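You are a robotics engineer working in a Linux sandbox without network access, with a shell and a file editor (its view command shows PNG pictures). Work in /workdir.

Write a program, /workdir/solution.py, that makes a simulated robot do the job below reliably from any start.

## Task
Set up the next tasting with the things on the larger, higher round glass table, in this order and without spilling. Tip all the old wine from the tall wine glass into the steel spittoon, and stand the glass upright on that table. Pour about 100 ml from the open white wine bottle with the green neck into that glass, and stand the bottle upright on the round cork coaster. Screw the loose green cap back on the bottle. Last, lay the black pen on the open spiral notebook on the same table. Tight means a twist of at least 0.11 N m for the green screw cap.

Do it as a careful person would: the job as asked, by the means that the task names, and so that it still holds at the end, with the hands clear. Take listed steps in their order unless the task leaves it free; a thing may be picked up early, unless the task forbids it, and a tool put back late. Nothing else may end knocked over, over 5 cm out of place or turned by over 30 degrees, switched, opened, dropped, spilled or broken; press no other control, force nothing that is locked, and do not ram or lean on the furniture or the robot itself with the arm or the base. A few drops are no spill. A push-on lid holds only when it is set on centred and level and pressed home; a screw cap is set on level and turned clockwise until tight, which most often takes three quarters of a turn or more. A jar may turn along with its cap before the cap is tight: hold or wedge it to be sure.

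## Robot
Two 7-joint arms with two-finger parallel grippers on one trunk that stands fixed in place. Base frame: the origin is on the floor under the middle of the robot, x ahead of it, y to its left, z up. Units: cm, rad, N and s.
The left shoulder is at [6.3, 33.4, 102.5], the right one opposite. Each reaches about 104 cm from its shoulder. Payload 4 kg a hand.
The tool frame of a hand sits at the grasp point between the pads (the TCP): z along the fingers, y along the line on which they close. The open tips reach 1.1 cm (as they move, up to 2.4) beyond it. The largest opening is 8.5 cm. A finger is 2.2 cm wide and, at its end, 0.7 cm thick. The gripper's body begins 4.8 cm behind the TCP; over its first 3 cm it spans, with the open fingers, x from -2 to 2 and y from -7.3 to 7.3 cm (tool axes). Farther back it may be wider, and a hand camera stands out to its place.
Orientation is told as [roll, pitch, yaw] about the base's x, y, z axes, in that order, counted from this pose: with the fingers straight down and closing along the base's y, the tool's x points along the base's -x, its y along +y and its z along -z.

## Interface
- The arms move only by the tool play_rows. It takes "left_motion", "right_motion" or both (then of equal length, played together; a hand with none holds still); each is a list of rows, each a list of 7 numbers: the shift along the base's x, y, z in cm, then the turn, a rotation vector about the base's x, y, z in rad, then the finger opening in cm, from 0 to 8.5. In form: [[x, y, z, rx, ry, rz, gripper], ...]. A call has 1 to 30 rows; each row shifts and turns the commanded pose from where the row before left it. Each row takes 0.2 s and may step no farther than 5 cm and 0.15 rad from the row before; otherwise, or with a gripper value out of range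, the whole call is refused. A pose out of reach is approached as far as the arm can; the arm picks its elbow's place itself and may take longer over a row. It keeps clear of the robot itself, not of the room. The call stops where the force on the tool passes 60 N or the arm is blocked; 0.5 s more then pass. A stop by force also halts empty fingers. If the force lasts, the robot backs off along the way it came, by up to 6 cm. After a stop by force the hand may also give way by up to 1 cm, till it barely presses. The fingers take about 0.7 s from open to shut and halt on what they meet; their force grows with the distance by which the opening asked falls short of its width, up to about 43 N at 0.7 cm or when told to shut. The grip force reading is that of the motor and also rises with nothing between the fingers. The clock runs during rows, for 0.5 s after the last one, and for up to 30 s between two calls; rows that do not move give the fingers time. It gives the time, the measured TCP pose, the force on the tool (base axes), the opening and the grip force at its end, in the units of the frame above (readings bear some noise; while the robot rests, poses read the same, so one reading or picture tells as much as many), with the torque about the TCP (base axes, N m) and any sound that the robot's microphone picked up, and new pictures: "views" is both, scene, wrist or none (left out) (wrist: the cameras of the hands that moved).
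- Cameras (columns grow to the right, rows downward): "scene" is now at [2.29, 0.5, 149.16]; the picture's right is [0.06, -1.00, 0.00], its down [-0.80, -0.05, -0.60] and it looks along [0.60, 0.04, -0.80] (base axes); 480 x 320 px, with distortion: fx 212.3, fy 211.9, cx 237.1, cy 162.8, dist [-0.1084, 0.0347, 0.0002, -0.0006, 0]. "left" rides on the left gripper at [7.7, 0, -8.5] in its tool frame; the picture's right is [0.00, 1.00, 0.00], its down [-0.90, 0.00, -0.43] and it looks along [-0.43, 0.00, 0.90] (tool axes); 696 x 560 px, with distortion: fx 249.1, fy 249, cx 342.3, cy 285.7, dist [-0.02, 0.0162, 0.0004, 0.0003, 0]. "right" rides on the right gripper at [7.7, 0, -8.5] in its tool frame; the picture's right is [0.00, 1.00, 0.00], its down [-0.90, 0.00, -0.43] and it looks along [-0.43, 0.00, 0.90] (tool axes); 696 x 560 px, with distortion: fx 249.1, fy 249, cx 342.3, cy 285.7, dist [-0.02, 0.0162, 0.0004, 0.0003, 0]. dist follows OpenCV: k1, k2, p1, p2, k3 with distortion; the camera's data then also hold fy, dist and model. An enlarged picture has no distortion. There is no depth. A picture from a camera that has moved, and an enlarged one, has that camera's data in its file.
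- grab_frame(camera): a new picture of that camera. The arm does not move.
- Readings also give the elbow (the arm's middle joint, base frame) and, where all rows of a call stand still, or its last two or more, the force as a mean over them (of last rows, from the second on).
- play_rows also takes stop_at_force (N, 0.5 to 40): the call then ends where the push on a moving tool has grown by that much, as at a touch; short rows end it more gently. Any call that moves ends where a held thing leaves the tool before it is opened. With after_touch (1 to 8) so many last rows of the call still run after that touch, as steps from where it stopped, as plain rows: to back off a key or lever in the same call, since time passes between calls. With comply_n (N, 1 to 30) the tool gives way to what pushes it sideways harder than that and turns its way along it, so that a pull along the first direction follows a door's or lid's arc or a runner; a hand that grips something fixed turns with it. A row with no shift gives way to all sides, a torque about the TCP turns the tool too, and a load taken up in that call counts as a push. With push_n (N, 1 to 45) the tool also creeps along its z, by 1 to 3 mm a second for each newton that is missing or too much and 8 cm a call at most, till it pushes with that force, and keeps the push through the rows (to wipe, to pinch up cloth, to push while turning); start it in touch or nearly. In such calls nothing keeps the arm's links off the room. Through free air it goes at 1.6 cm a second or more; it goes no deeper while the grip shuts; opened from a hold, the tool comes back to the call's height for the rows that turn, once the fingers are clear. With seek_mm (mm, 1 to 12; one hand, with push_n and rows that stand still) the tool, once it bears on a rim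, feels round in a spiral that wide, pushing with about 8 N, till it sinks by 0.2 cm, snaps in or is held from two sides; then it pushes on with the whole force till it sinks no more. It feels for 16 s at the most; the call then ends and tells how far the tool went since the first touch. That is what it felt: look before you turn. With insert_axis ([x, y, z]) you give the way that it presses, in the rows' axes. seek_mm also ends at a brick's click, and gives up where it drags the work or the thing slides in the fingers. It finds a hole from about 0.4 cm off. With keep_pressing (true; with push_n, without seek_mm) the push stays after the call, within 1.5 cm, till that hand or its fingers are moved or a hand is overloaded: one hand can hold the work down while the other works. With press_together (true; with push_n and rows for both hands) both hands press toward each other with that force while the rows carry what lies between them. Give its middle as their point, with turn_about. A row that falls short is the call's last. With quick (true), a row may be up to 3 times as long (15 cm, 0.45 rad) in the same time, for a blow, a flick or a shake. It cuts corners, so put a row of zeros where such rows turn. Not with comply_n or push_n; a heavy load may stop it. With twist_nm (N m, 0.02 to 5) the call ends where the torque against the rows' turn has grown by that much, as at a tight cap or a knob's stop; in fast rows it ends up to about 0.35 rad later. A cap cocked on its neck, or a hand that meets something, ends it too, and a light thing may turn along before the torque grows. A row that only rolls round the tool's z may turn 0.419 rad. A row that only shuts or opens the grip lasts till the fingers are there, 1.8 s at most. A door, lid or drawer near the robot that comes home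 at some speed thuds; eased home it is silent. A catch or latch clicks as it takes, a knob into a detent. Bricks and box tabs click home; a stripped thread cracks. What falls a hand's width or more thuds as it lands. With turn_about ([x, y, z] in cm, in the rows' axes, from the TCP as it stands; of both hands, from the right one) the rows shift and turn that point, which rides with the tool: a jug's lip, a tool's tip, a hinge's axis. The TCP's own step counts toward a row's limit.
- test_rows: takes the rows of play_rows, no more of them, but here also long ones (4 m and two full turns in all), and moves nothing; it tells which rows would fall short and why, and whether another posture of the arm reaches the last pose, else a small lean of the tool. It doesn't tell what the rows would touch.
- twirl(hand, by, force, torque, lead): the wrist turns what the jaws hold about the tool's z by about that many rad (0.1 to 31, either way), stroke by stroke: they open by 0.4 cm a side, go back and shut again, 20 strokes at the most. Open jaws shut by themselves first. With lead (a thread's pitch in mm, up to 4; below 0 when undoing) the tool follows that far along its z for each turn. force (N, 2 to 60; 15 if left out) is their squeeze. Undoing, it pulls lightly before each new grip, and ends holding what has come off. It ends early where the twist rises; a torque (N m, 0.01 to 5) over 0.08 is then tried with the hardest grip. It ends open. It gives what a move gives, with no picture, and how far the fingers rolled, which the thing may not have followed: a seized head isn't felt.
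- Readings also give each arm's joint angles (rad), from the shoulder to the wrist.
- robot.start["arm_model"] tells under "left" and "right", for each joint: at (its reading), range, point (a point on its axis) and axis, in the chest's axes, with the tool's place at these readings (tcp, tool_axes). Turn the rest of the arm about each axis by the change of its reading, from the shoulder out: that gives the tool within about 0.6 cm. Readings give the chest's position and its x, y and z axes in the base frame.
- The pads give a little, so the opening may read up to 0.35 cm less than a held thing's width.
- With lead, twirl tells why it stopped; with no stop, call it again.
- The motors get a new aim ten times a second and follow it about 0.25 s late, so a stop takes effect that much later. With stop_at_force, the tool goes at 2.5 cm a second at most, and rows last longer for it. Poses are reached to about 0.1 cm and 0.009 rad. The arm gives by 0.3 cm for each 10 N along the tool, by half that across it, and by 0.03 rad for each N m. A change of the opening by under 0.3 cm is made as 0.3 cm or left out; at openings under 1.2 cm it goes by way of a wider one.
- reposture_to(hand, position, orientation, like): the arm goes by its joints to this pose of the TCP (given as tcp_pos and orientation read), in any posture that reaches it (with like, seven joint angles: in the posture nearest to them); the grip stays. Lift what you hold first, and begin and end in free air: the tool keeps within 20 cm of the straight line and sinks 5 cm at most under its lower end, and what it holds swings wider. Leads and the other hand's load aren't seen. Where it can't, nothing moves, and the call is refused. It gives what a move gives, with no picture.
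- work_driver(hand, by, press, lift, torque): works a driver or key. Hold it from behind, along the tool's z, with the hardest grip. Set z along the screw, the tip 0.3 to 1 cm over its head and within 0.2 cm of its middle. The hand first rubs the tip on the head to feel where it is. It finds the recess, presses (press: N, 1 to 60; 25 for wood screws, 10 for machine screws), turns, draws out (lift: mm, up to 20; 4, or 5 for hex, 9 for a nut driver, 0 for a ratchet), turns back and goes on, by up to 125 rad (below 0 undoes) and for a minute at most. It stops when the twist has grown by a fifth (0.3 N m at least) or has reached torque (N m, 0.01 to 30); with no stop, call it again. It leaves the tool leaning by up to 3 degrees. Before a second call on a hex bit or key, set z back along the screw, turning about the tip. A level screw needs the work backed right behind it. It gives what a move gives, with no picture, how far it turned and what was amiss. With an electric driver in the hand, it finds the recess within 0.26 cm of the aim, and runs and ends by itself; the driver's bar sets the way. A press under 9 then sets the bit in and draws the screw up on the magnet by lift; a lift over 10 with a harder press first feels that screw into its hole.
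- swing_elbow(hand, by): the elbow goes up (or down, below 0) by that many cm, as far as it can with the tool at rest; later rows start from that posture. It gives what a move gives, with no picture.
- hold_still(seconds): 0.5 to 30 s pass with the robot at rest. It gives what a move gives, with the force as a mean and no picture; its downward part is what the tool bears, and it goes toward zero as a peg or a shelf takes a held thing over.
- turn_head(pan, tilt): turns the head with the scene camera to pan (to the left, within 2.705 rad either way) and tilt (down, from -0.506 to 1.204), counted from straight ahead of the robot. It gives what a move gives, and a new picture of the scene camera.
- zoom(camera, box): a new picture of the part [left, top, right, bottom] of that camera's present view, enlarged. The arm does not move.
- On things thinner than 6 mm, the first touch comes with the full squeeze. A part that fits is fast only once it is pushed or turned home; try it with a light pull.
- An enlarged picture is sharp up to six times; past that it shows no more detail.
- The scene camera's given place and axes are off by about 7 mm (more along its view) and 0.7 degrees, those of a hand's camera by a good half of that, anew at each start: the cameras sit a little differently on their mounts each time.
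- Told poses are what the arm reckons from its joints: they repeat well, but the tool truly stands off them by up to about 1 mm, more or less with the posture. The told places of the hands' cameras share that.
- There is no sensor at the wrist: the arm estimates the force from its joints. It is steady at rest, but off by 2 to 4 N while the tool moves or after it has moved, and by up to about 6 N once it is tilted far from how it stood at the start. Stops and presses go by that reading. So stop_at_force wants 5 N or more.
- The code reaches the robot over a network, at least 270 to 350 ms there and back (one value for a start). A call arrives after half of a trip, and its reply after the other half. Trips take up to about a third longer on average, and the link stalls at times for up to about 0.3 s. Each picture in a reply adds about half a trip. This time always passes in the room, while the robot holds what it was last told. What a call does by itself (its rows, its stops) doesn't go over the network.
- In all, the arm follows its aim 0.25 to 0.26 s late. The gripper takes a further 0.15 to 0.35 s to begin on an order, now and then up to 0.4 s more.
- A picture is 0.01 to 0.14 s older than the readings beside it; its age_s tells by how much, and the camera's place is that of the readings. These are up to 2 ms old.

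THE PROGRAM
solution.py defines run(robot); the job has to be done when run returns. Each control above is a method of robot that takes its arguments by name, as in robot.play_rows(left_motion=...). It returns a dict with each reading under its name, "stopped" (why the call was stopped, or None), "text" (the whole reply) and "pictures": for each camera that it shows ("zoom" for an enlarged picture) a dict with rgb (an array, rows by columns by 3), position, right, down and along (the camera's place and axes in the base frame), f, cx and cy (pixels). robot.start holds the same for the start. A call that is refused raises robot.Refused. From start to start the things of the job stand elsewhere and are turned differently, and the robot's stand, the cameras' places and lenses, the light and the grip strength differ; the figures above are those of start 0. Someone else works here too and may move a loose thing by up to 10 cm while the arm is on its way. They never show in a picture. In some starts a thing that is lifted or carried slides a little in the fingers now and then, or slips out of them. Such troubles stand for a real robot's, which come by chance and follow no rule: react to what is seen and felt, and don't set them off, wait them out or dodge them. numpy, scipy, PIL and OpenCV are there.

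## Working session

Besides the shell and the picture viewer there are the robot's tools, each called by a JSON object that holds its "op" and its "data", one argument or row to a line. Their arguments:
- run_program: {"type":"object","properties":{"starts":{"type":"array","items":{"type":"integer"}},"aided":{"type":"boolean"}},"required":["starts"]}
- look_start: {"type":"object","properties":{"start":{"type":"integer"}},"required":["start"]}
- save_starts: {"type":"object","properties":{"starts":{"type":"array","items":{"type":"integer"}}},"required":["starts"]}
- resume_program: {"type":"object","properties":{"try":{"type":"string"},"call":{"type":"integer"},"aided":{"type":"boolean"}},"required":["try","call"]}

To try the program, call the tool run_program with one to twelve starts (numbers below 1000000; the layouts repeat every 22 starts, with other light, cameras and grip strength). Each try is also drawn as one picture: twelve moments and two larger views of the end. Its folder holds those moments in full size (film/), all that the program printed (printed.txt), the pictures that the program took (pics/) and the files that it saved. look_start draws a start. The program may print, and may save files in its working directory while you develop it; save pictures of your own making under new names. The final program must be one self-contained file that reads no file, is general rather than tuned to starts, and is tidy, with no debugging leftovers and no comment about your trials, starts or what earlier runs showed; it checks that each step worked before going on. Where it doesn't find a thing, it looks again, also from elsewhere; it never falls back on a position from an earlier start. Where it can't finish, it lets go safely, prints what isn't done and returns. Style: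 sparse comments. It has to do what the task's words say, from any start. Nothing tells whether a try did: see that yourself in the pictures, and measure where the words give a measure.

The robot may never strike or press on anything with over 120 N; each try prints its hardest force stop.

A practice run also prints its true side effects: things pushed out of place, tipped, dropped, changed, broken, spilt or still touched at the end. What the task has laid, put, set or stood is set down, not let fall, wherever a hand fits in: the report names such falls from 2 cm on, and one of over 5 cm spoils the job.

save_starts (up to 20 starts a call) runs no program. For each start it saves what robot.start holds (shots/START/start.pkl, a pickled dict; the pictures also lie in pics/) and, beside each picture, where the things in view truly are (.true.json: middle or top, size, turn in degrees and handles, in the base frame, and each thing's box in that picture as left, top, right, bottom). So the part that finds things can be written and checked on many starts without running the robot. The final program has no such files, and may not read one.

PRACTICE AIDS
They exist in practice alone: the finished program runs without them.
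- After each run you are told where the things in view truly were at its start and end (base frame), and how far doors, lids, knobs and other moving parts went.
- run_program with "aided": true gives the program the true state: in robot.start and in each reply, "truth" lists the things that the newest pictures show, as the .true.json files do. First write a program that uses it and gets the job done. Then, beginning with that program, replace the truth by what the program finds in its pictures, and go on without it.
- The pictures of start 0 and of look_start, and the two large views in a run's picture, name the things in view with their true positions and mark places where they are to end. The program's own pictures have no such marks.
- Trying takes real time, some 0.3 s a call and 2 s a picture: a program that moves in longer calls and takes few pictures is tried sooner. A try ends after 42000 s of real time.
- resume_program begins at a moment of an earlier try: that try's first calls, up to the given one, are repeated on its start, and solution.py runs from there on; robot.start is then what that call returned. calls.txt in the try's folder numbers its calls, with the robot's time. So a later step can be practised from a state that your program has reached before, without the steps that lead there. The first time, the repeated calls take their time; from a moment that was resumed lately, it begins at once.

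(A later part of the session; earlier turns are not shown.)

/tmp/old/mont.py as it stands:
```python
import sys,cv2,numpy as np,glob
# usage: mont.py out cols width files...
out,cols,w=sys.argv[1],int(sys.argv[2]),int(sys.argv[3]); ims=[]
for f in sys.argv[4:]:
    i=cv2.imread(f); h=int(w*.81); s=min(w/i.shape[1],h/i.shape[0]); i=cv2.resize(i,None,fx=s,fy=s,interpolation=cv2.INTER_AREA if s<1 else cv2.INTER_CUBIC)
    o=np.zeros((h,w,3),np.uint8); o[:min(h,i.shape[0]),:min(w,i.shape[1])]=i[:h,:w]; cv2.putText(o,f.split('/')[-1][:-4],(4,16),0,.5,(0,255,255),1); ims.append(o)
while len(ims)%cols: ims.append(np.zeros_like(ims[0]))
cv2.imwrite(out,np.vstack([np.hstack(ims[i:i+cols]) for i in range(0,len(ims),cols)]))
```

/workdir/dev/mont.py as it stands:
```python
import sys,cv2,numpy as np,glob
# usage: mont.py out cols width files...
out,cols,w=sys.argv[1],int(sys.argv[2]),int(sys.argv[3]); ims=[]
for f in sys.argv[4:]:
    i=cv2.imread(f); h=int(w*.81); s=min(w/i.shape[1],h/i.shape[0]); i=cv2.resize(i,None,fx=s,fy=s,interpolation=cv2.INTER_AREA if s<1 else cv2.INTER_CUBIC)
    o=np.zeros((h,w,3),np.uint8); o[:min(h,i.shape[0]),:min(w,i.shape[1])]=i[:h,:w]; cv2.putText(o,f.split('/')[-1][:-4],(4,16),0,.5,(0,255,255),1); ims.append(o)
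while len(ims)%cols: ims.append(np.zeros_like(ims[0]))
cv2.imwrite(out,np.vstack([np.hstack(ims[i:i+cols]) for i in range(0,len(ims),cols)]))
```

```bash
cd /workdir; cat dev/src/70_finish.py; sed -n 44,68p dev/src/20_arm.py
```

```text
    def take_cap(self):
        self.go_above(0)
        self.locate('cap')
        (gap, width), options = GRASPS['cap'], []
        for yaw, slant in product(range(0, 360, 10), (0, -25, 25)):
            middle = pose(self.scene.spot('cap') + CAP_H / 2 * UP, hanging_hand(yaw) @ turn((0, 1, 0), slant))
            reach = [middle @ pose((CAP_H / 2 - CAP_GRASP - abs(slant) / 60 - back) * UP) for back in (6, 2, 0)]
            lift = [reach[-1], shifted(reach[-1], 3 * UP)]
            options.append(Option([Leg(reach, gap, None, ('cap',)), Leg(lift, width, None, ('cap',))], 10 * abs(slant)))
        self.take(self.left, 'cap', options, HANGING)

    def hover_over_neck(self, height):
        """Brings the left hand over the bottle, with room in the wrist to turn clockwise."""
        arm, options = self.left, []
        if 'bottle' in self.scene.lost:
            self.locate('bottle')
        for yaw in range(0, 360, 15):
            over = pose(self.scene.spot('bottle') + (BOTTLE_H + height) * UP, hanging_hand(yaw))
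            options.append(Option([Leg([rolled(over, a) for a in (0, 140, 280)], arm.span, arm.load)]))
        self.planner.begin(arm, options, 'the neck of the bottle', HANGING)

    def set_cap_on(self):
        arm, scene = self.left, self.scene
        if not arm.held:
            self.take_cap()
        if arm.grip[2, 2] > -.98:
            self.put_down(arm, room=7)
            raise Trouble('the cap had to be moved before it could be taken from straight above')
        self.hover_over_neck(CAP_GRASP + 2)
        above = arm.aim
        for offset in ((0, 0), (.13, 0), (-.13, 0), (0, .13), (0, -.13)):
            self.check_grip(arm)
            if not scene.in_hand(arm, ['left']):
                raise Trouble('the cap cannot be seen in the fingers')
            scene.inspect('bottle', ['left'])
            mouth = scene.spot('bottle') + BOTTLE_H * UP + above[:3, :2] @ offset
            for _ in range(3):
                miss = mouth + .45 * UP - (arm.pose @ arm.grip)[:3, 3]
                if np.hypot(*miss[:2]) > .06 or miss[2] < -.3:
                    arm.move(shifted(arm.aim, miss), step=.8)
            arm.feel(np.arange(.1, 2.1, .1), 12)
            if (arm.pose @ arm.grip)[2, 3] < mouth[2] - .7:
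                arm.held = None
                return
            arm.move(pose(at(arm.aim[:2, 3], above[2, 3]), arm.aim[:3, :3]), step=.8)
        raise Trouble('the cap did not go onto the neck')

    def label(self):
        """What the cameras see of the bottle's label: a brightness for each point, NaN where it is hidden."""
        foot, seen = self.scene.spot('bottle'), []
        for view in self.scene.look(['scene', 'right'], around(foot, BOTTLE_R, foot[2] + 2, foot[2] + 18)):
            facing = heading(bearing(view.position - foot) + np.arange(-55, 56, 3))
            points = foot + BOTTLE_R * facing + np.arange(3, 18, .2)[:, None, None] * UP
            colours, inside = view.sample(points, .15)
            inside &= ~view.hidden(points, self.scene.cylinders(['bottle']))
            seen.append(np.where(inside, np.log(colours + 25).mean(-1), np.nan))
        return np.concatenate(seen)

    def grip_cap(self):
        """Takes hold of the cap that sits on the bottle."""
        arm = self.left
        if arm.gap:
            self.hover_over_neck(CAP_GRASP + 3)
            self.scene.inspect('bottle', CAMERAS)
            arm.move(pose(self.scene.spot('bottle') + (BOTTLE_H + CAP_GRASP - 1.3) * UP, arm.aim[:3, :3]), step=1)
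            arm.fingers(0)
        if abs(arm.opening - GRASPS['cap'][1]) > .12:
            raise Trouble('the fingers missed the cap')

    def stroke(self, degrees):
        """Turns the cap clockwise while pressing on it, after a new grip if the wrist needs it. Returns how far."""
        arm = self.left

        def room():
            return np.degrees(self.link.readings["left joints allow a turn about the tool's z of"][0]) - 8
        if room() < 70:
            arm.fingers(GRASPS['cap'][1] + 1.4)
            height = self.scene.spot('bottle')[2] + BOTTLE_H + CAP_GRASP - 1.2
            level = pose(at(arm.pose[:2, 3], height), hanging_hand(bearing(arm.aim[:3, 0])))
            arm.play([level] + [rolled(level, -a) for a in 200 * eased(200 / 14)])
            arm.fingers(0)
            self.grip_cap()
        degrees = min(degrees, room())
        arm.play([arm.aim] * 3 + [rolled(arm.aim, a) for a in degrees * eased(degrees / 12)], push_n=15)
        return degrees

    def screw_cap(self):
        """Pressed down as it is, the bottle only turns along with the cap at twice the twist that is wanted."""
        arm = self.left
        try:
            self.grip_cap()
            if not self.turned:
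                self.turned = self.stroke(260)
            before = self.label()
            while self.turned < 1200:
                self.turned += self.stroke(80)
                after = self.label()
                if likeness(before, after) < .5:
                    return
                before = after
            raise GiveUp('the cap does not get tight')
        finally:
            arm.fingers(GRASPS['cap'][0])
            arm.move(shifted(arm.aim, 6 * UP), step=2.5)

    @staticmethod
    def pen_grasps():
        """Tool poses in the pen's frame, and what each costs."""
        tip = fingertip(GRASPS['pen'][1])
        for along, side, tilt, lean in product((0, -2, 2, -4, 4), (0, 180), (0, -15, 15, -30, 30), (0, -7, 7)):
            grasp = pose((0, 0, 0), hanging_hand(side) @ turn((0, 1, 0), tilt) @ turn((1, 0, 0), lean))
            corners = carry(grasp, [(x, y, tip) for x in (-1.1, 1.1) for y in (-1.7, 1.7)])
            touch = carry(grasp, (np.sign(tilt) * -.8, 0, tip - .4))
            grasp = shifted(grasp, (along - touch[0], -touch[1], .15 - corners[:, 2].min()))
            yield grasp, along ** 2 / 3 + abs(tilt) / 6 + abs(lean)

    def laying_options(self, grip, skip):
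        """Ways to lay the pen on the pad, over the table."""
        scene, options = self.scene, []
        load, fingers = place_balls(grip, shape_balls('pen')), hand_balls(GRASPS['pen'][0])
        for x, y, yaw, roll in product((-4.5, -7, -9.5), (-5, -2.5, 0, 2.5, 5), range(0, 360, 20), (0, -22, 22)):
            flat = pose((x, y, PAGE_H + .3), turn(UP, yaw))
            ends = carry(flat, [(-PEN_LENGTH / 2, 0, 0), (PEN_LENGTH / 2, 0, 0)])
            margin = min(np.min(-ends[:, 0] - 1.5), np.min(np.array(BOOK_SIZE) / 2 - np.abs(ends[:, :2])))
            place = scene.places['notebook'] @ flat @ pose(PEN_R * UP, turn((1, 0, 0), roll)) @ pose(-PEN_R * UP)
            out, down = apart(place[:3, 3], scene.spot('table')), place @ inv(grip)
            if margin > .8 and out < TABLE_R - 2 and down[0, 2] > -.3:
                down = shifted(down, max(0, TABLE_Z + PAGE_H + .3 - lowest(down, fingers)) * UP)
                legs = [Leg([shifted(down, 5 * UP), down], GRASPS['pen'][0], load, ('notebook', *skip)),
                        Leg([down, down @ pose((0, 0, -BACK_OFF))], GRASPS['pen'][0], None, ('notebook', *skip))]
                cost = 2 * max(0, 2.5 - margin) + max(0, out - 22) + abs(roll) / 4 + np.hypot(x, y) / 2
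                options.append(Option(legs, cost))
        return options

    def take_pen(self):
        """Takes the pen with the arm and grasp from which it is best laid on the pad. Returns False if none will do."""
        self.withdraw()
        place, (gap, width) = self.scene.places['pen'], GRASPS['pen']
        options, skip = [], ('pen', 'notebook') if place[2, 3] > TABLE_Z + .2 else ('pen',)
        for local, cost in self.pen_grasps():
            grasp = place @ local
            reach = [shifted(grasp @ pose((0, 0, -4)), 3 * UP), grasp @ pose((0, 0, -1.5)), grasp]
            legs = [Leg(reach, gap, None, skip), Leg([grasp, shifted(grasp, 3 * UP)], width, None, skip)]
            options.append(Option(legs, cost, inv(local)))
        least, best = np.inf, None
        for arm in (self.right, self.left):
            offers = []
            for option in self.planner.rank(arm, options, 8, HANGING):
                if len(offers) < 3 and option.cost < least:
                    lays = self.planner.rank(arm, self.laying_options(option.tag, ('arm', 'pen')), 2, HANGING)
                    offers += [option._replace(cost=option.cost + lays[1].cost)] if len(lays) == 2 else []
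            if offers and min(o.cost for o in offers) < least:
                least, best = min(o.cost for o in offers), (arm, 'pen', offers, HANGING)
        if best:
            self.take(*best)
        return bool(best)

    def from_pen(self, spots, reach):
        """The distances from the spots to points along the pen."""
        points = carry(self.scene.places['pen'], [(x, 0, 0) for x in np.linspace(-reach, reach, 15)])
        return norm((spots[..., None, :] - points)[..., :2], axis=-1)

    def free_pen(self):
        def cost(spots):
            return self.from_home(spots) + 3 * np.maximum(0, 13 - self.from_pen(spots, 2).max(-1)) ** 2
        self.move_spittoon(cost)

    def pen_on_pad(self):
        x, y, _ = carry(inv(self.scene.places['notebook']), self.scene.spot('pen'))
        return -BOOK_SIZE[0] / 2 + 2 < x < -2 and abs(y) < BOOK_SIZE[1] / 2 - 2

    def lay_pen(self):
        scene = self.scene
        if self.right.held == 'spittoon':
            self.free_pen()
        if not self.holder('pen'):
            self.planner.retreat(self.left)
            self.locate('pen')
            if self.pen_laid and self.pen_on_pad():
                return
            self.pen_laid = False
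            pinned = self.from_pen(scene.spot('spittoon'), PEN_LENGTH / 2).min() < SPITTOON_FOOT_R + PEN_R + .2
            if pinned or not self.take_pen():
                self.free_pen()
                self.locate('pen')
                if not self.take_pen():
                    raise Trouble('there is no room to take the pen')
        arm = self.holder('pen')
        if 'notebook' in scene.lost:
            self.locate('notebook')
        planned = scene.places['notebook']
        down = self.arrive(arm, self.laying_options(arm.grip, ()), 'the notebook', HANGING).legs[0].keys[1]
        scene.inspect('notebook', [arm.name, 'scene'])
        arm.move(scene.places['notebook'] @ inv(planned) @ down, step=1.2)
        self.let_go(arm, TABLE_Z + PAGE_H)
        self.pen_laid = True
        scene.inspect('pen', [arm.name])
        if not self.pen_on_pad():
            raise Trouble('the pen does not lie on the page')
        if arm is self.left:
            self.planner.retreat(arm)

    def withdraw(self):
        for arm in self.arms.values():
            if not arm.held:
                self.planner.retreat(arm)

    def look_over(self):
        """With the hands away, makes sure that what was put in place is still there."""
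        self.withdraw()
        self.scene.watch()
        if self.left.held == 'bottle' or not self.bottle_on_coaster():
            self.stand_bottle()
        if self.holder('pen') or not self.pen_on_pad():
            self.lay_pen()
        self.withdraw()

    def leave_off(self):
        for arm in self.arms.values():
            if arm.held == 'spittoon':
                self.move_spittoon(self.straying)
            elif arm.held:
                self.put_down(arm)

    def steps(self):
        return [(self.survey, 'finding the things'),
                (self.clear_coaster, 'making room on the coaster'),
                (self.empty_glass, 'tipping the old wine into the spittoon'),
                (self.stand_glass, 'standing the glass on the table'),
                (self.pour, 'pouring 100 ml'),
                (self.stand_bottle, 'standing the bottle on the coaster'),
                (self.set_cap_on, 'setting the cap on the bottle'),
                (self.screw_cap, 'screwing the cap tight'),
                (self.lay_pen, 'laying the pen on the notebook'),
                (self.return_spittoon, 'seeing that the spittoon is in its place'),
                (self.look_over, 'looking it all over with the hands away')]

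    def attempt(self, step, times=8):
        """Returns what went wrong last, or None once the step has worked."""
        reason = None
        for _ in range(times):
            try:
                for arm in self.arms.values():
                    self.check_grip(arm)
                    if reason and arm.held in ('bottle', 'glass'):
                        self.scene.in_hand(arm, CAMERAS, 1)
                return step()
            except (Trouble, LookupError, ValueError) as trouble:
                print(f'Setback: {trouble}.')
                reason = trouble
            except GiveUp as trouble:
                return trouble
        return reason


def run(robot):
    job = Tasting(robot)
    steps = job.steps()
    for i, (step, _) in enumerate(steps):
        reason = job.attempt(step)
        if reason:
            print(f'Stopped because {reason}. Not done: {"; ".join(words for _, words in steps[i:])}.')
            if 'table' in job.scene.places and (job.attempt(job.leave_off, 2) or job.attempt(job.withdraw, 1)):
                print('The hands could not be brought clear.')
            return
    print(f'The tasting is set up, with about {job.poured:.0f} ml in the glass.')

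    @property
    def pose(self):
        axes = Rotation.from_euler('xyz', self.reading('orientation')).as_matrix()
        return pose(self.reading('tcp_pos'), axes @ TOOL_ZERO)

    @property
    def joints(self):
        return self.reading('joint angles')

    @property
    def rest(self):
        return LEVEL if self.joints[5] < 0 else HANGING

    @property
    def opening(self):
        return float(self.reading('finger_gap'))

    @property
    def weight(self):
        return -float(self.reading('contact_force')[2])

    @property
    def span(self):
        return self.width if self.held else self.gap
```

```bash
cd /workdir; cat dev/log.py dev/semi.py dev/dmp.py dev/pic.py dev/lg.sh dev/data.py dev/t6.py; ls runs/022_start109 runs/022_start109/pics | head -120
```

```text
import time as _time
_log = open('log.txt', 'w')
_call = Link.__call__
_n = [0, _time.time()]


def _logged(self, control, **arguments):
    t0 = _time.time()
    reply = _call(self, control, **arguments)
    _n[0] += 1
    line = f'{_n[0]} {control} cpu {t0 - _n[1]:.1f} wall {_time.time() - t0:.1f} t {self.now():.1f} '
    _n[1] = _time.time()
    for hand in HANDS:
        rows = arguments.get(hand + '_motion')
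        if control != 'test_rows' and (rows or arguments.get('hand') == hand):
            line += f'{hand} rows {len(rows or ())} ' + ' '.join(
                f'{k} {np.round(reply[hand + "_" + key], 2).tolist()}' for k, key in
                (('p', 'tcp_pos'), ('o', 'orientation'), ('f', 'contact_force'), ('m', 'torque'), ('g', 'finger_gap'), ('q', 'joint angles'))).replace(', ', ',')
    line += ' ' + str({k: v for k, v in arguments.items() if k not in ('left_motion', 'right_motion', 'position', 'orientation', 'like')})
    if reply.get('stopped'):
        line += ' STOP ' + reply['stopped']
    line += ''.join(f' {k}={v}' for k, v in reply.items() if 'sound' in k or 'heard' in k)
    _log.write(line + '\n')
    _log.flush()
    return reply


Link.__call__ = _logged
_truth = {}
_NAMES = {'wine glass': 'glass', 'steel spittoon': 'spittoon'}


def _note(*a):
    _log.write('# ' + ' '.join(map(str, a)) + '\n')
    _log.flush()


def _with_truth(self, control, **arguments):
    reply = _logged(self, control, **arguments)
    t = reply.get('truth')
    for thing in (t.get('things', []) if isinstance(t, dict) else t or []):
        for key, name in (('screw cap', 'cap'), ('wine glass', 'glass'), ('spittoon', 'spittoon'), ('pen', 'pen'), ('coaster', 'coaster'), ('wine bottle', 'bottle')):
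            if key in thing['name'].replace('open', ''):
                _truth[name] = thing
    return reply


Link.__call__ = _with_truth
_inspect, _watch, _begin, _in_hand, _print = Scene.inspect, Scene.watch, Planner.begin, Scene.in_hand, print


def _error(scene, name):
    if name in _truth and name in scene.places:
        middle = carry(scene.places[name], {'spittoon': SPITTOON_H / 2}.get(name, 0) * UP)
        return np.round(middle[:2] - _truth[name]['centre'][:2], 2).tolist()


def _inspect2(self, name, *a, **k):
    old = self.spot(name)
    try:
        views = _inspect(self, name, *a, **k)
    except Trouble:
        _note('inspect', name, 'FAILED', old.round(2).tolist())
        raise
    _note('inspect', name, 'moved', (self.spot(name) - old).round(2).tolist(), 'support', np.round(self.support(name, views), 2).tolist(), 'err', _error(self, name))
    return views


def _watch2(self, *a):
    old = {n: self.spot(n) for n in self.places}
    views = _watch(self)
    _note('watch', {n: (self.spot(n) - old[n])[:2].round(1).tolist() for n in old if n in self.places and apart(self.spot(n), old[n]) > .3}, 'lost', self.lost,
          'err', {n: _error(self, n) for n in _truth if n in self.places} if _truth else '')
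    return views


def _begin2(self, arm, options, what, *a):
    option = _begin(self, arm, options, what, *a)
    _note('begin', arm.name, what, round(option.cost))
    return option


def _in_hand2(self, arm, *a):
    old = arm.pose @ arm.grip
    seen = _in_hand(self, arm, *a)
    if arm.held in _truth:
        _note('held err', np.round((arm.pose @ arm.grip)[:2, 3] - _truth[arm.held]['centre'][:2], 2).tolist())
    _note('in_hand', arm.held, seen, [d.round(3).tolist() for d in difference(old, arm.pose @ arm.grip)])
    return seen


def print(*a):
    _note(*a)
    if not str(a[0]).startswith(('done', 'tilt', 'stroke', 'cap depth')):
        _print(*a)


Scene.inspect, Scene.watch, Planner.begin, Scene.in_hand = _inspect2, _watch2, _begin2, _in_hand2
import pickle as _pickle
_dumps = [0]


def _dump(scene, tag, views, **more):
    _dumps[0] += 1
    plain = [dict(v.__dict__, rgb=v.rgb.astype(np.uint8), blurred={}, mount=v.mount.copy()) for v in views]
    _pickle.dump(dict(views=plain, places=dict(scene.places), **more), open(f'dump_{_dumps[0]:03d}_{tag}.pkl', 'wb'))


_close_up, _side_view = Scene.close_up, Tasting.side_view


def _close_up2(self, name, *a):
    views = _close_up(self, name, *a)
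    if name in ('glass', 'bottle'):
        _dump(self, name, views)
    return views


def _side_view2(self):
    view = _side_view(self)
    _dump(self.scene, 'side', [view], t=self.link.now())
    return view


Scene.close_up, Tasting.side_view = _close_up2, _side_view2

_attempt, _read, _still, _likeness = Tasting.attempt, Gauge.read, still_wine, likeness


def _attempt2(self, step, *a):
    reason = _attempt(self, step, *a)
    _note('done', step.__name__, self.link.now(), reason or '')
    return reason


def _told(name, function):
    def wrapped(*a):
        value = function(*a)
        _note(name, round(float(value), 2))
        return value
    return wrapped


Tasting.attempt, Gauge.read, still_wine, likeness = _attempt2, _told('gauge', _read), _told('still', _still), _told('like', _likeness)
_play = Arm.play


def _upright_play(self, poses, **options):
    if self.held in ('glass', 'bottle'):
        limit = np.cos(np.radians(20 if self.held == 'glass' else 50))
        poses = [p for p in poses if (p @ self.grip)[2, 2] > limit]
        if poses and max(norm(difference(self.aim, poses[0])[0]) / 4, norm(difference(self.aim, poses[0])[1]) / .14) > 1:
            poses = [*trace([self.aim, poses[0]])[1:-1], *poses]
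    return _play(self, poses, **options)


def _no_dose(self, arm, tilted):
    _print('old wine', round(still_wine(self.side_view(), self.scene.spot('glass'))), 'tippings', self.tippings)
    self.poured = 100


Arm.play, Tasting.dose = _upright_play, _no_dose
from data import *
import glob,pickle
def ld(f):
    d=pickle.load(open(f,'rb')); V=[]
    for p in d['views']:
        v=View.__new__(View); v.__dict__.update(p); v.rgb=v.rgb.astype(np.float32); V.append(v)
    d['views']=V; return d
def dumps(run,tag): return sorted(glob.glob(f'/workdir/runs/{run}/dump_*_{tag}.pkl'))
def rect(v,foot,z0=8,z1=17,w=5.5,k=.03):
    h,a=np.arange(z1,z0,-k),np.arange(-w,w,k)
    P=foot+h[:,None,None]*UP+a[:,None]*heading(bearing(foot-v.position)-90)
    return v.sample(P)[0].astype(np.uint8),h
R18=[f'018_start{s}' for s in (75,76,79,86,85,73,67,74)]
from data import *
import json
def pic(run,name,camera='left',mount=None):
    b=f'/workdir/runs/{run}/pics/{name}'; j=json.load(open(b+'.json'))
    rgb=cv2.imread(b+'.png')[...,::-1].copy()
    j=j.get('camera',j) if isinstance(j.get('camera'),dict) else j
    p=dict(j,rgb=rgb)
    v=View(p,camera,np.zeros(6) if mount is None else mount,np.array([[0,0,-99.,0]])); v.table_colour=TABLE_COLOUR
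    return v
def overlay(v,name,place,im=None,k=1,col=(255,0,0)):
    im=cv2.resize(v.rgb.astype(np.uint8),None,fx=k,fy=k) if im is None else im
    for part in outline(name,carry(np.linalg.inv(place),v.position)):
        if len(part[1]):
            for u in v.project(carry(place,part[1])): cv2.circle(im,(int((u[0]+.5)*k),int((u[1]+.5)*k)),1,col,-1)
    return im
CAM=pose((7.7,0,-8.5),np.array([[0,1,0],[-.903,0,-.43],[-.43,0,.903]]).T)
def load_run(run,names,arms={}):
    """views with own-hand blockers and shared mounts"""
    M={c:np.zeros(6) for c in CAMERAS}; V={}
    for n in names:
        v=pic(run,n); p=v.told_position
        v.camera='scene' if p[2]>140 and p[0]<10 else 'left' if (n.endswith('left') or p[1]>8) else 'right'; v.mount=M[v.camera]; V[n]=v
    return V,M
#!/bin/bash
# lg.sh RUN [from] [to] : compact log
grep -v "^[0-9]* zoom\|^[0-9]* grab\|test_rows" /workdir/runs/$1/log.txt | sed 's/cpu \([0-9.]*\) wall [0-9.]*/c\1/; s/ m \[[^]]*\]//; s/ q \[[^]]*\] {/ {/; s/play_rows //; s/ {}//; s/STOP stopped in//' | cut -c1-${W:-170} | sed -n "${2:-1},${3:-999}p"
import glob,pickle,sys,numpy as np,cv2
sys.path.insert(0,'/workdir/dev')
import sol
from sol import *
FILES={int(f.split('start')[1].split('/')[0]):f for f in sorted(glob.glob('/workdir/runs/*/survey.pkl'))}
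STARTS=sorted(FILES)
def load(s):
    d=pickle.load(open(FILES[s],'rb'))
    mounts={n:np.zeros(6) for n in ('scene','left','right')}
    views=[View(v,v['camera'],mounts[v['camera']],v['blockers']) for v in d['views']]
    return views,mounts,d['truth'],d['start']
def sheet(ims,cols,out='/workdir/dev/v/a.png',labels=None):
    ims=[np.clip(i,0,255).astype(np.uint8) for i in ims]
    ims=[np.ascontiguousarray(np.dstack([i]*3) if i.ndim==2 else i) for i in ims]
    h=max(i.shape[0] for i in ims); w=max(i.shape[1] for i in ims)
    o=[]
    for k,i in enumerate(ims):
        p=np.zeros((h,w,3),np.uint8); p[:i.shape[0],:i.shape[1]]=i
        if labels: cv2.putText(p,str(labels[k]),(3,14),0,.5,(255,255,0),1)
        o.append(p)
    while len(o)%cols: o.append(np.zeros_like(o[0]))
    cv2.imwrite(out,np.vstack([np.hstack(o[i:i+cols]) for i in range(0,len(o),cols)])[...,::-1])
from data import *
import time,types
NAMES={'coaster':'coaster','bottle':'white wine bottle','glass':'wine glass','spittoon':'steel spittoon','pen':'black ballpoint pen','notebook':'open spiral notebook'}
def err(sc,n,th):
    T=np.array(th['high glass table']['top'])
    if n=='table': return sc.spot(n)[:2]-T[:2]
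    if n=='cap': return sc.spot(n)[:2]-T[:2]-[-1,11.5]
    if NAMES[n] not in th: return np.array([np.nan]*2)
    t=th[NAMES[n]]; c=np.array(t['centre'][:2])
    if n=='spittoon': return carry(sc.places[n],10.4*UP)[:2]-c
    if n=='notebook':
        l=carry(np.linalg.inv(sc.places[n]),at(c,66)); return np.array([abs(l[0])-7.5,l[1]])
    return sc.spot(n)[:2]-c
if __name__=='__main__':
  for s in STARTS:
    V,M,th,st=load(s); sc=Scene(types.SimpleNamespace(mounts=M)); t0=time.process_time()
    W=[View(st['pictures'][c],c,M[c],V[0].blockers) for c in ('scene','left','right')]
    sc.find_table(W)
    o=f'{s} T{err(sc,"table",th).round(1)}'
    for v in V: sc.expose(v)
    for n in ('spittoon','bottle','coaster'):
        sc.places[n]=sc.candidates(n,V)[0]; o+=f' {n[:3]}{np.linalg.norm(err(sc,n,th)):.1f}'
    sc.fit(['table','spittoon','bottle','coaster'],V,(2,1.5,1,.6,.4,.3),True)
    o+=' |'
    for n in ('notebook','glass','cap','pen'):
        res=[]
        for c in sc.candidates(n,V):
            sc.places[n]=c; e=np.linalg.norm(err(sc,n,th)); sup=sc.settle(n,V); res.append((sup,e,sc.places[n]))
        sc.places[n]=res[0][2]
        o+=f' {n[:3]}{res[0][1]:.1f} '+','.join(f'{r[0][0]*100:.0f}' for r in res)
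    sc.fit(['table','spittoon','bottle','coaster','glass','cap'],V,(.35,.3),True)
    print(o,'|',' '.join(f'{n[:3]}{np.linalg.norm(err(sc,n,th)):.2f}' for n in sc.places),f'{time.process_time()-t0:.1f}s')
runs/022_start109:
calls.txt
dump_001_glass.pkl
dump_002_glass.pkl
dump_003_glass.pkl
dump_004_glass.pkl
dump_005_glass.pkl
dump_006_glass.pkl
dump_007_glass.pkl
dump_008_glass.pkl
dump_009_glass.pkl
dump_010_glass.pkl
dump_011_glass.pkl
dump_012_glass.pkl
film
film.png
log.txt
pics
printed.txt
solution.py

runs/022_start109/pics:
000_left.json
000_left.png
000_right.json
000_right.png
000_scene.json
000_scene.png
001_zoom.json
001_zoom.png
002_zoom.json
002_zoom.png
003_zoom.json
003_zoom.png
010_zoom.json
010_zoom.png
011_zoom.json
011_zoom.png
012_zoom.json
012_zoom.png
013_zoom.json
013_zoom.png
015_zoom.json
015_zoom.png
016_zoom.json
016_zoom.png
029_zoom.json
029_zoom.png
030_zoom.json
030_zoom.png
031_right.json
031_right.png
033_zoom.json
033_zoom.png
034_zoom.json
034_zoom.png
039_zoom.json
039_zoom.png
040_zoom.json
040_zoom.png
041_right.json
041_right.png
045_zoom.json
045_zoom.png
046_zoom.json
046_zoom.png
047_zoom.json
047_zoom.png
048_right.json
048_right.png
049_zoom.json
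049_zoom.png
050_zoom.json
050_zoom.png
051_zoom.json
051_zoom.png
052_right.json
052_right.png
053_zoom.json
053_zoom.png
055_zoom.json
055_zoom.png
056_zoom.json
056_zoom.png
059_zoom.json
059_zoom.png
060_zoom.json
060_zoom.png
061_zoom.json
061_zoom.png
062_right.json
062_right.png
064_zoom.json
064_zoom.png
065_zoom.json
065_zoom.png
066_zoom.json
066_zoom.png
067_zoom.json
067_zoom.png
072_zoom.json
072_zoom.png
073_zoom.json
073_zoom.png
074_zoom.json
074_zoom.png
075_right.json
075_right.png
076_zoom.json
076_zoom.png
080_zoom.json
080_zoom.png
081_zoom.json
081_zoom.png
082_right.json
082_right.png
087_zoom.json
087_zoom.png
088_zoom.json
088_zoom.png
```

```bash
cd /workdir; W=220 dev/lg.sh 022_start109 1 90; cd runs/022_start109/pics; python3 /workdir/dev/mont.py /workdir/dev/v/a.png 3 600 000_scene.png 000_left.png 000_right.png 001_zoom.png 002_zoom.png 003_zoom.png 010_zoom.png 011_zoom.png 012_zoom.png
```

```text
4 c0.0 t 8.5 left rows 30 p [53.07,27.81,113.23] o [0.0,-0.0,-2.86] f [2.5,-1.2,0.7] g 8.53
5 c0.0 t 10.6 left rows 6 p [55.89,31.06,111.0] o [0.0,-0.0,-2.27] f [2.1,-0.9,1.4] g 8.53
6 c0.0 t 17.5 right rows 30 p [53.24,-9.65,112.29] o [-0.01,-0.0,2.86] f [1.6,0.4,-3.3] g 8.53
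7 c0.0 t 19.6 right rows 6 p [55.85,-11.04,110.97] o [-0.0,0.0,2.27] f [0.5,0.0,-1.7] g 8.53
# done survey 19.6 
# done clear_coaster 19.6 
# watch lost set() err {'glass': [0.15, 0.08], 'spittoon': [0.36, -0.18], 'bottle': [0.59, 0.02], 'coaster': [0.43, 0.03], 'pen': [0.62, -1.08]}
14 c0.2 t 29.5 left rows 10 p [49.78,32.85,109.32] o [0.0,0.0,3.14] f [0.9,-1.0,0.9] g 8.53
15 reposture_to c0.0 t 35.0 left rows 0 p [67.89,57.77,121.6] o [-1.12,0.68,2.23] f [2.6,-2.6,2.6] g 8.53 {'hand': 'left'}
16 reposture_to c0.0 t 40.2 left rows 0 p [47.12,31.14,106.53] o [-1.36,1.28,0.88] f [3.2,0.9,2.5] g 8.53 {'hand': 'left'}
17 c0.0 t 43.1 right rows 10 p [49.75,-32.88,109.24] o [-0.0,0.0,-3.14] f [0.6,-0.6,-1.2] g 4.51
18 reposture_to c0.0 t 48.6 right rows 0 p [67.86,-57.83,121.6] o [1.12,0.68,-2.23] f [1.1,0.4,0.8] g 4.51 {'hand': 'right'}
19 reposture_to c0.0 t 53.9 right rows 0 p [47.13,-31.19,106.5] o [1.37,1.28,-0.88] f [-4.1,1.3,-0.2] g 4.51 {'hand': 'right'}
21 c0.0 t 57.8 right rows 13 p [43.9,-12.77,73.68] o [0.0,1.42,-2.3] f [-5.5,1.2,0.7] g 4.51
# begin right the glass 0
# watch lost set() err {'glass': [0.15, 0.08], 'spittoon': [0.36, -0.18], 'bottle': [0.59, 0.02], 'coaster': [0.43, 0.03], 'pen': [0.62, -1.08], 'cap': [0.63, -0.12]}
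# inspect glass moved [0.12, -0.12, 0.0] support [0.52, 177.0] err [0.27, -0.04]
27 c0.0 t 63.1 right rows 9 p [50.02,-6.27,72.27] o [0.0,1.42,-2.3] f [-4.5,-1.5,0.8] g 4.51
28 c0.0 t 65.0 right rows 1 p [50.01,-6.3,72.3] o [0.0,1.42,-2.3] f [-4.7,-0.8,1.3] g 0.61
29 c0.0 t 67.2 right rows 6 p [49.16,-6.73,75.8] o [0.0,1.42,-2.3] f [-5.4,0.3,-2.3] g 0.61
# watch lost set() err {'spittoon': [0.36, -0.18], 'bottle': [0.59, 0.02], 'coaster': [0.43, 0.03], 'pen': [0.62, -1.08], 'cap': [0.63, -0.12]}
34 c0.0 t 72.8 right rows 10 p [69.97,-16.0,87.28] o [0.0,1.42,-2.88] f [-4.5,0.3,-1.7] g 0.61
# begin right the spittoon 33
# watch lost set() err {'spittoon': [0.36, -0.18], 'bottle': [0.59, 0.02], 'coaster': [0.43, 0.03], 'pen': [0.62, -1.08], 'cap': [0.63, -0.12]}
# held err [1.48, 0.47]
# in_hand glass True [[1.372, 0.286, 0.899], [0.013, -0.142, 0.005]]
# Setback: the glass has slid in the fingers.
# held err [0.83, -0.11]
# in_hand glass True [[-0.654, -0.584, -1.208], [-0.004, 0.118, -0.002]]
# watch lost set() err {'spittoon': [0.36, -0.18], 'bottle': [0.59, 0.02], 'coaster': [0.43, 0.03], 'pen': [0.62, -1.08], 'cap': [0.63, -0.12]}
47 c0.0 t 81.0 right rows 1 p [69.31,-15.68,86.92] o [0.02,1.39,-2.85] f [-2.6,0.6,-1.9] g 0.61
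# begin right the spittoon 31
# watch lost set() err {'spittoon': [0.36, -0.18], 'bottle': [0.59, 0.02], 'coaster': [0.43, 0.03], 'pen': [0.62, -1.08], 'cap': [0.63, -0.12]}
# held err [0.53, -0.36]
# in_hand glass True [[0.0, 0.0, 0.0], [0.0, 0.0, 0.0]]
# inspect spittoon moved [0.34, 0.01, 0.35] support [0.59, 196.0] err [0.62, -0.13]
56 c0.1 t 87.5 right rows 6 p [69.57,-15.55,87.31] o [1.05,1.22,-1.85] f [-3.0,1.1,-0.7] g 0.61
57 hold_still c0.0 t 90.8  {'seconds': 2.5}
58 c0.0 t 92.4 right rows 4 p [69.55,-15.64,87.23] o [0.03,1.4,-2.85] f [-4.5,1.7,-0.9] g 0.61
# done empty_glass 92.4 
# watch lost set() err {'spittoon': [0.62, -0.13], 'bottle': [0.59, 0.02], 'coaster': [0.43, 0.03], 'pen': [0.62, -1.08], 'cap': [0.63, -0.12]}
# held err [0.58, -0.42]
# in_hand glass True [[0.0, 0.0, 0.0], [0.0, 0.0, 0.0]]
65 c0.0 t 99.8 right rows 10 p [49.8,-5.6,76.14] o [0.03,1.39,-2.29] f [-2.9,0.9,-2.4] g 0.61
# begin right a place for the glass 15
# watch lost set() err {'spittoon': [0.62, -0.13], 'bottle': [0.59, 0.02], 'coaster': [0.43, 0.03], 'pen': [0.62, -1.08], 'cap': [0.63, -0.12]}
69 c0.2 t 105.6 right rows 20 p [49.88,-5.61,72.34] o [0.03,1.4,-2.29] f [-6.3,0.2,0.7] g 0.61 {'stop_at_force': 7}  row 16 (right hand): the force on the tool changed by as much as was asked; the commanded pose now lies
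70 c0.0 t 107.2 right rows 1 p [49.89,-5.62,72.35] o [0.01,1.39,-2.3] f [-5.9,0.6,0.8] g 4.47
71 c0.0 t 109.2 right rows 6 p [43.83,-12.12,73.84] o [0.01,1.39,-2.31] f [-4.5,2.0,1.9] g 4.47
# inspect glass FAILED [50.57, -5.61, 66.0]
# Setback: the glass is not where it was.
# watch lost {'glass'} err {'glass': [0.37, -0.01], 'spittoon': [0.62, -0.13], 'bottle': [0.59, 0.02], 'coaster': [0.43, 0.03], 'pen': [0.62, -1.08], 'cap': [0.63, -0.12]}
78 reposture_to c0.7 t 118.4 left rows 0 p [67.93,57.77,121.64] o [-1.12,0.69,2.22] f [3.6,-1.2,-1.5] g 8.53 {'hand': 'left'}
79 reposture_to c0.0 t 123.8 left rows 0 p [49.8,32.89,109.25] o [-0.0,0.0,3.14] f [1.3,0.0,0.6] g 8.53 {'hand': 'left'}
80 c0.0 t 126.6 left rows 10 p [56.44,30.79,111.0] o [0.0,-0.0,-2.27] f [0.6,-0.1,1.4] g 8.53
82 c0.0 t 135.0 right rows 30 p [49.33,-39.03,145.71] o [0.01,1.39,-2.31] f [-4.4,0.3,1.2] g 4.47
83 c0.0 t 139.6 right rows 19 p [47.24,-31.23,110.53] o [0.01,1.39,-2.31] f [-4.9,1.0,1.3] g 4.47
84 c0.0 t 141.5 right rows 5 p [47.28,-31.3,106.58] o [1.34,1.27,-0.91] f [-3.8,-0.9,2.5] g 4.47
85 reposture_to c0.0 t 146.9 right rows 0 p [67.88,-57.77,121.53] o [1.12,0.68,-2.22] f [-1.1,0.2,-1.6] g 4.47 {'hand': 'right'}
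86 reposture_to c0.0 t 152.3 right rows 0 p [49.83,-32.82,109.25] o [-0.0,-0.0,-3.14] f [0.0,-0.9,-1.5] g 4.47 {'hand': 'right'}
87 c0.0 t 155.2 right rows 10 p [56.4,-11.24,110.93] o [0.01,0.0,2.27] f [0.0,0.0,-1.7] g 4.47
# inspect glass FAILED [50.98, -5.48, 66.0]
# Setback: the glass is not where it was.
# watch lost {'glass'} err {'glass': [1.58, -0.18], 'spittoon': [0.62, -0.13], 'bottle': [0.59, 0.02], 'coaster': [0.43, 0.03], 'pen': [0.62, -1.08], 'cap': [0.63, -0.12]}
97 c0.7 t 162.1 left rows 1 p [56.42,30.82,111.02] o [0.0,-0.0,-2.27] f [1.3,-1.4,4.8] g 8.53
98 c0.0 t 163.1 right rows 1 p [56.4,-11.28,110.94] o [0.0,0.0,2.28] f [-0.1,0.1,-1.6] g 4.47
102 c0.5 t 167.6 left rows 8 p [68.36,23.71,108.89] o [-0.0,-0.0,-2.96] f [0.7,-1.7,2.4] g 8.53
106 c1.1 t 174.3 left rows 17 p [45.41,25.81,108.99] o [0.0,-0.01,-1.22] f [0.9,-2.8,3.3] g 8.53
107 c0.0 t 177.3 right rows 11 p [45.41,-6.32,108.97] o [-0.0,0.0,1.22] f [0.2,0.9,-2.6] g 4.47
# Setback: the glass cannot be found.
# watch {'glass': [-1.0, 14.6]} lost set() err {'glass': [0.31, 14.34], 'spittoon': [0.62, -0.13], 'bottle': [0.59, 0.02], 'coaster': [0.43, 0.03], 'pen': [0.62, -1.08], 'cap': [0.63, -0.12]}
# inspect glass FAILED [50.01, 9.14, 66.6]
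# Setback: the glass is not where it was.
# watch lost set() err {'glass': [0.01, 14.54], 'spittoon': [0.62, -0.13], 'bottle': [0.59, 0.02], 'coaster': [0.43, 0.03], 'pen': [0.62, -1.08], 'cap': [0.63, -0.12]}
# inspect glass FAILED [50.01, 9.14, 66.6]
# Setback: the glass is not where it was.
# watch lost set() err {'glass': [-0.15, 14.75], 'spittoon': [0.62, -0.13], 'bottle': [0.59, 0.02], 'coaster': [0.43, 0.03], 'pen': [0.62, -1.08], 'cap': [0.63, -0.12]}
# inspect glass FAILED [49.95, 9.25, 66.6]
# Setback: the glass is not where it was.
# watch lost set() err {'glass': [0.15, 14.45], 'spittoon': [0.51, -0.17], 'bottle': [0.59, 0.02], 'coaster': [0.43, 0.03], 'pen': [0.62, -1.08], 'cap': [0.63, -0.12]}
# inspect glass FAILED [49.95, 9.25, 66.6]
# Setback: the glass is not where it was.
# watch lost set() err {'glass': [-0.15, 14.65], 'spittoon': [0.51, -0.17], 'bottle': [0.59, 0.02], 'coaster': [0.43, 0.03], 'pen': [0.62, -1.08], 'cap': [0.63, -0.12]}
# inspect glass FAILED [49.95, 9.25, 66.6]
# Setback: the glass is not where it was.
# done stand_glass 177.3 the glass is not where it was
# Stopped because the glass is not where it was. Not done: standing the glass on the table; pouring 100 ml; standing the bottle on the coaster; setting the cap on the bottle; screwing the cap tight; laying the pen on the
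# done leave_off 177.3 
141 c0.1 t 202.2 left rows 19 p [49.81,32.83,109.21] o [0.0,0.0,-3.14] f [-0.9,-0.3,3.0] g 8.53
142 c0.0 t 206.7 right rows 18 p [49.81,-32.9,109.22] o [0.0,0.0,3.14] f [2.3,0.5,-2.9] g 4.47
```

View /workdir/dev/v/a.png

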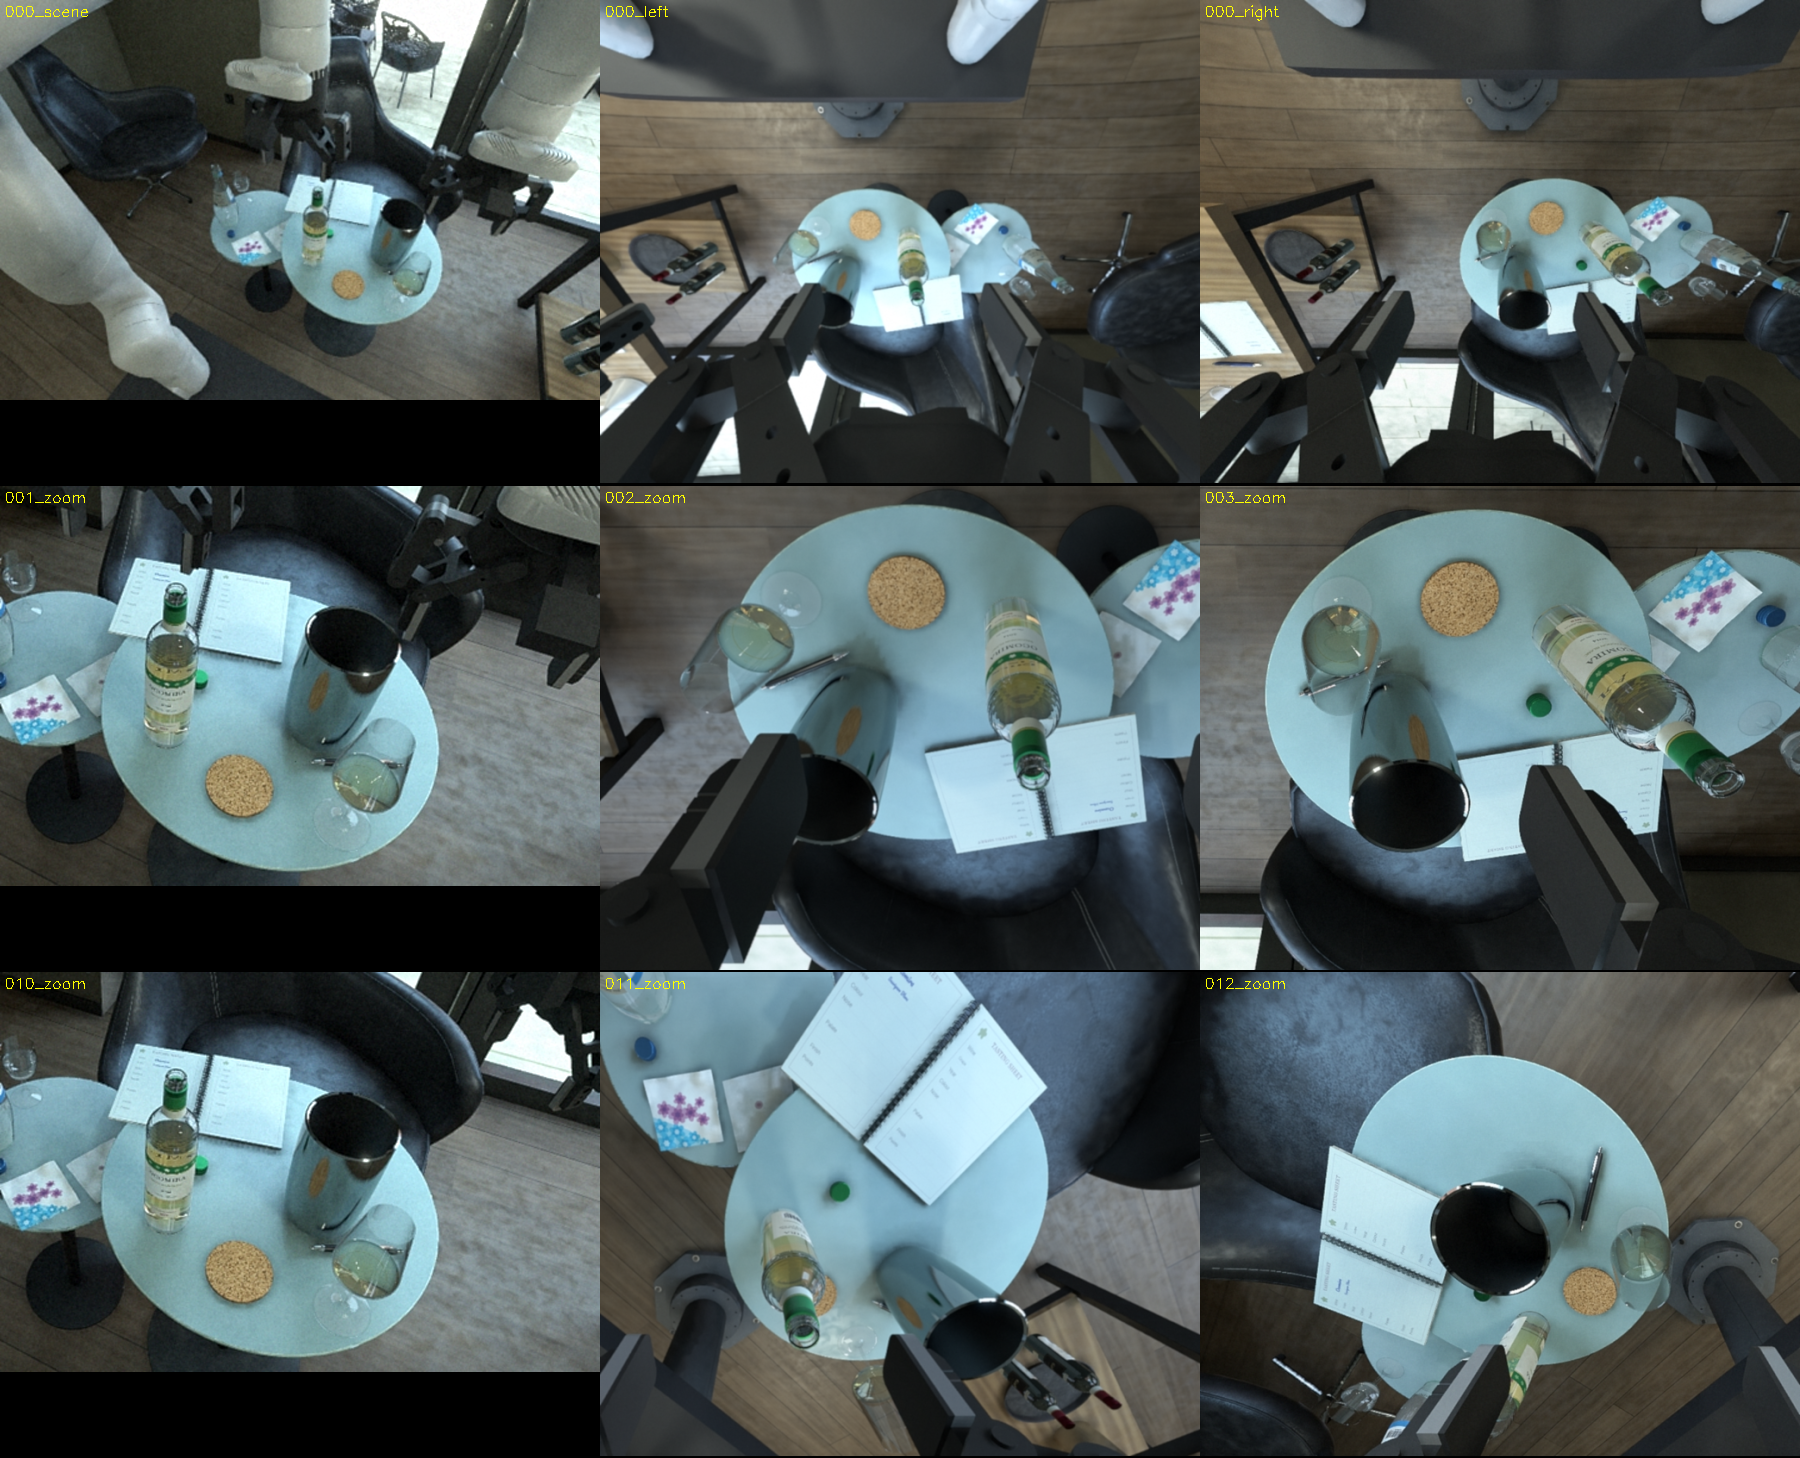

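{"op": "save_starts", "data": {
  "starts": [109,89,98,108]
}}

```text
shots/109: start.pkl, pics/000_scene.true.json, pics/000_right.true.json, pics/000_left.true.json
shots/89: start.pkl, pics/000_scene.true.json, pics/000_right.true.json, pics/000_left.true.json
shots/98: start.pkl, pics/000_scene.true.json, pics/000_right.true.json, pics/000_left.true.json
shots/108: start.pkl, pics/000_scene.true.json, pics/000_right.true.json, pics/000_left.true.json
```

```bash
cd /workdir; cat runs/022_start109/pics/010_zoom.json; echo; cat runs/022_start109/pics/012_zoom.json; echo; cat runs/022_start109/pics/000_right.json; echo; head -30 runs/022_start109/calls.txt; cat dev/cal.py; cat dev/build.sh
```

```text
{"position": [2.05, 3.72, 149.97], "right": [0.438, -0.899, 0.0], "down": [-0.66, -0.3215, -0.679], "along": [0.6104, 0.2974, -0.7341], "f": 483.9, "cx": 105.6, "cy": 105.5, "age_s": 0.033}
{"position": [60.81, -16.89, 119.5], "right": [-0.7651, -0.6438, -0.0043], "down": [-0.583, 0.6902, 0.4286], "along": [-0.273, 0.3305, -0.9034], "f": 364.8, "cx": 497.2, "cy": 356.7, "age_s": 0.03}
{"position": [29.51, -5.84, 126.84], "right": [-0.001, 1.0, 0.0018], "down": [0.9017, 0.0002, 0.4323], "along": [0.4323, 0.002, -0.9017], "f": 249.1, "cx": 342.3, "cy": 285.7, "fy": 249.0, "dist": [-0.02, 0.0162, 0.0004, 0.0003, 0], "model": "radial", "age_s": 0.035}
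1 0.3 s zoom
2 1.0 s zoom
3 1.5 s zoom
4 8.5 s play_rows
5 10.6 s play_rows
6 17.5 s play_rows
7 19.6 s play_rows
8 20.0 s zoom
9 20.4 s zoom
10 21.0 s zoom
11 25.3 s zoom
12 25.8 s zoom
13 26.4 s zoom
14 29.5 s play_rows
15 35.0 s reposture_to
16 40.2 s reposture_to
17 43.1 s play_rows
18 48.6 s reposture_to
19 53.9 s reposture_to
20 54.3 s test_rows
21 57.8 s play_rows
22 58.1 s zoom
23 58.5 s zoom
24 59.1 s grab_frame
25 59.8 s zoom
26 60.3 s zoom
27 63.1 s play_rows
28 65.0 s play_rows
29 67.2 s play_rows
30 67.6 s zoom
from t6 import *
import os
def calibrated(s):
    V,M,th,st=load(s); sc=Scene(types.SimpleNamespace(mounts=M))
    f=f'/tmp/cal{s}.pkl'
    if os.path.exists(f):
        sc.places,m=pickle.load(open(f,'rb'))
        for k in M: M[k][:]=m[k]
        for v in V: sc.expose(v)
        return V,sc,th
    W=[View(st['pictures'][c],c,M[c],V[0].blockers) for c in ('scene','left','right')]
    sc.find_table(W)
    for v in V: sc.expose(v)
    for n in ('spittoon','bottle','coaster'): sc.places[n]=sc.candidates(n,V)[0]
    sc.fit(['table','spittoon','bottle','coaster'],V,(2,1.5,1,.6,.4,.3),True)
    for n in ('notebook','glass','cap'):
        sc.places[n]=sc.candidates(n,V)[0]; sc.settle(n,V)
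    sc.fit(['table','spittoon','bottle','coaster','glass','cap'],V,(.35,.3),True)
    pickle.dump((sc.places,M),open(f,'wb'))
    return V,sc,th
#!/bin/bash
# usage: build.sh [extra files appended]
cd /workdir; python3 - "$@" <<'P'
import glob,sys
parts=[open(f).read().strip('\n') for f in sorted(glob.glob('dev/src/*.py'))]
parts=[('\n\n\n'.join(parts)).replace('\n\n\n    def ','\n\n    def ')]
open('dev/sol.py','w').write('\n\n\n'.join(parts)+'\n')
parts+=[open(f).read().strip('\n') for f in sys.argv[1:]]
open('solution.py','w').write('\n\n\n'.join(parts)+'\n')
P
```

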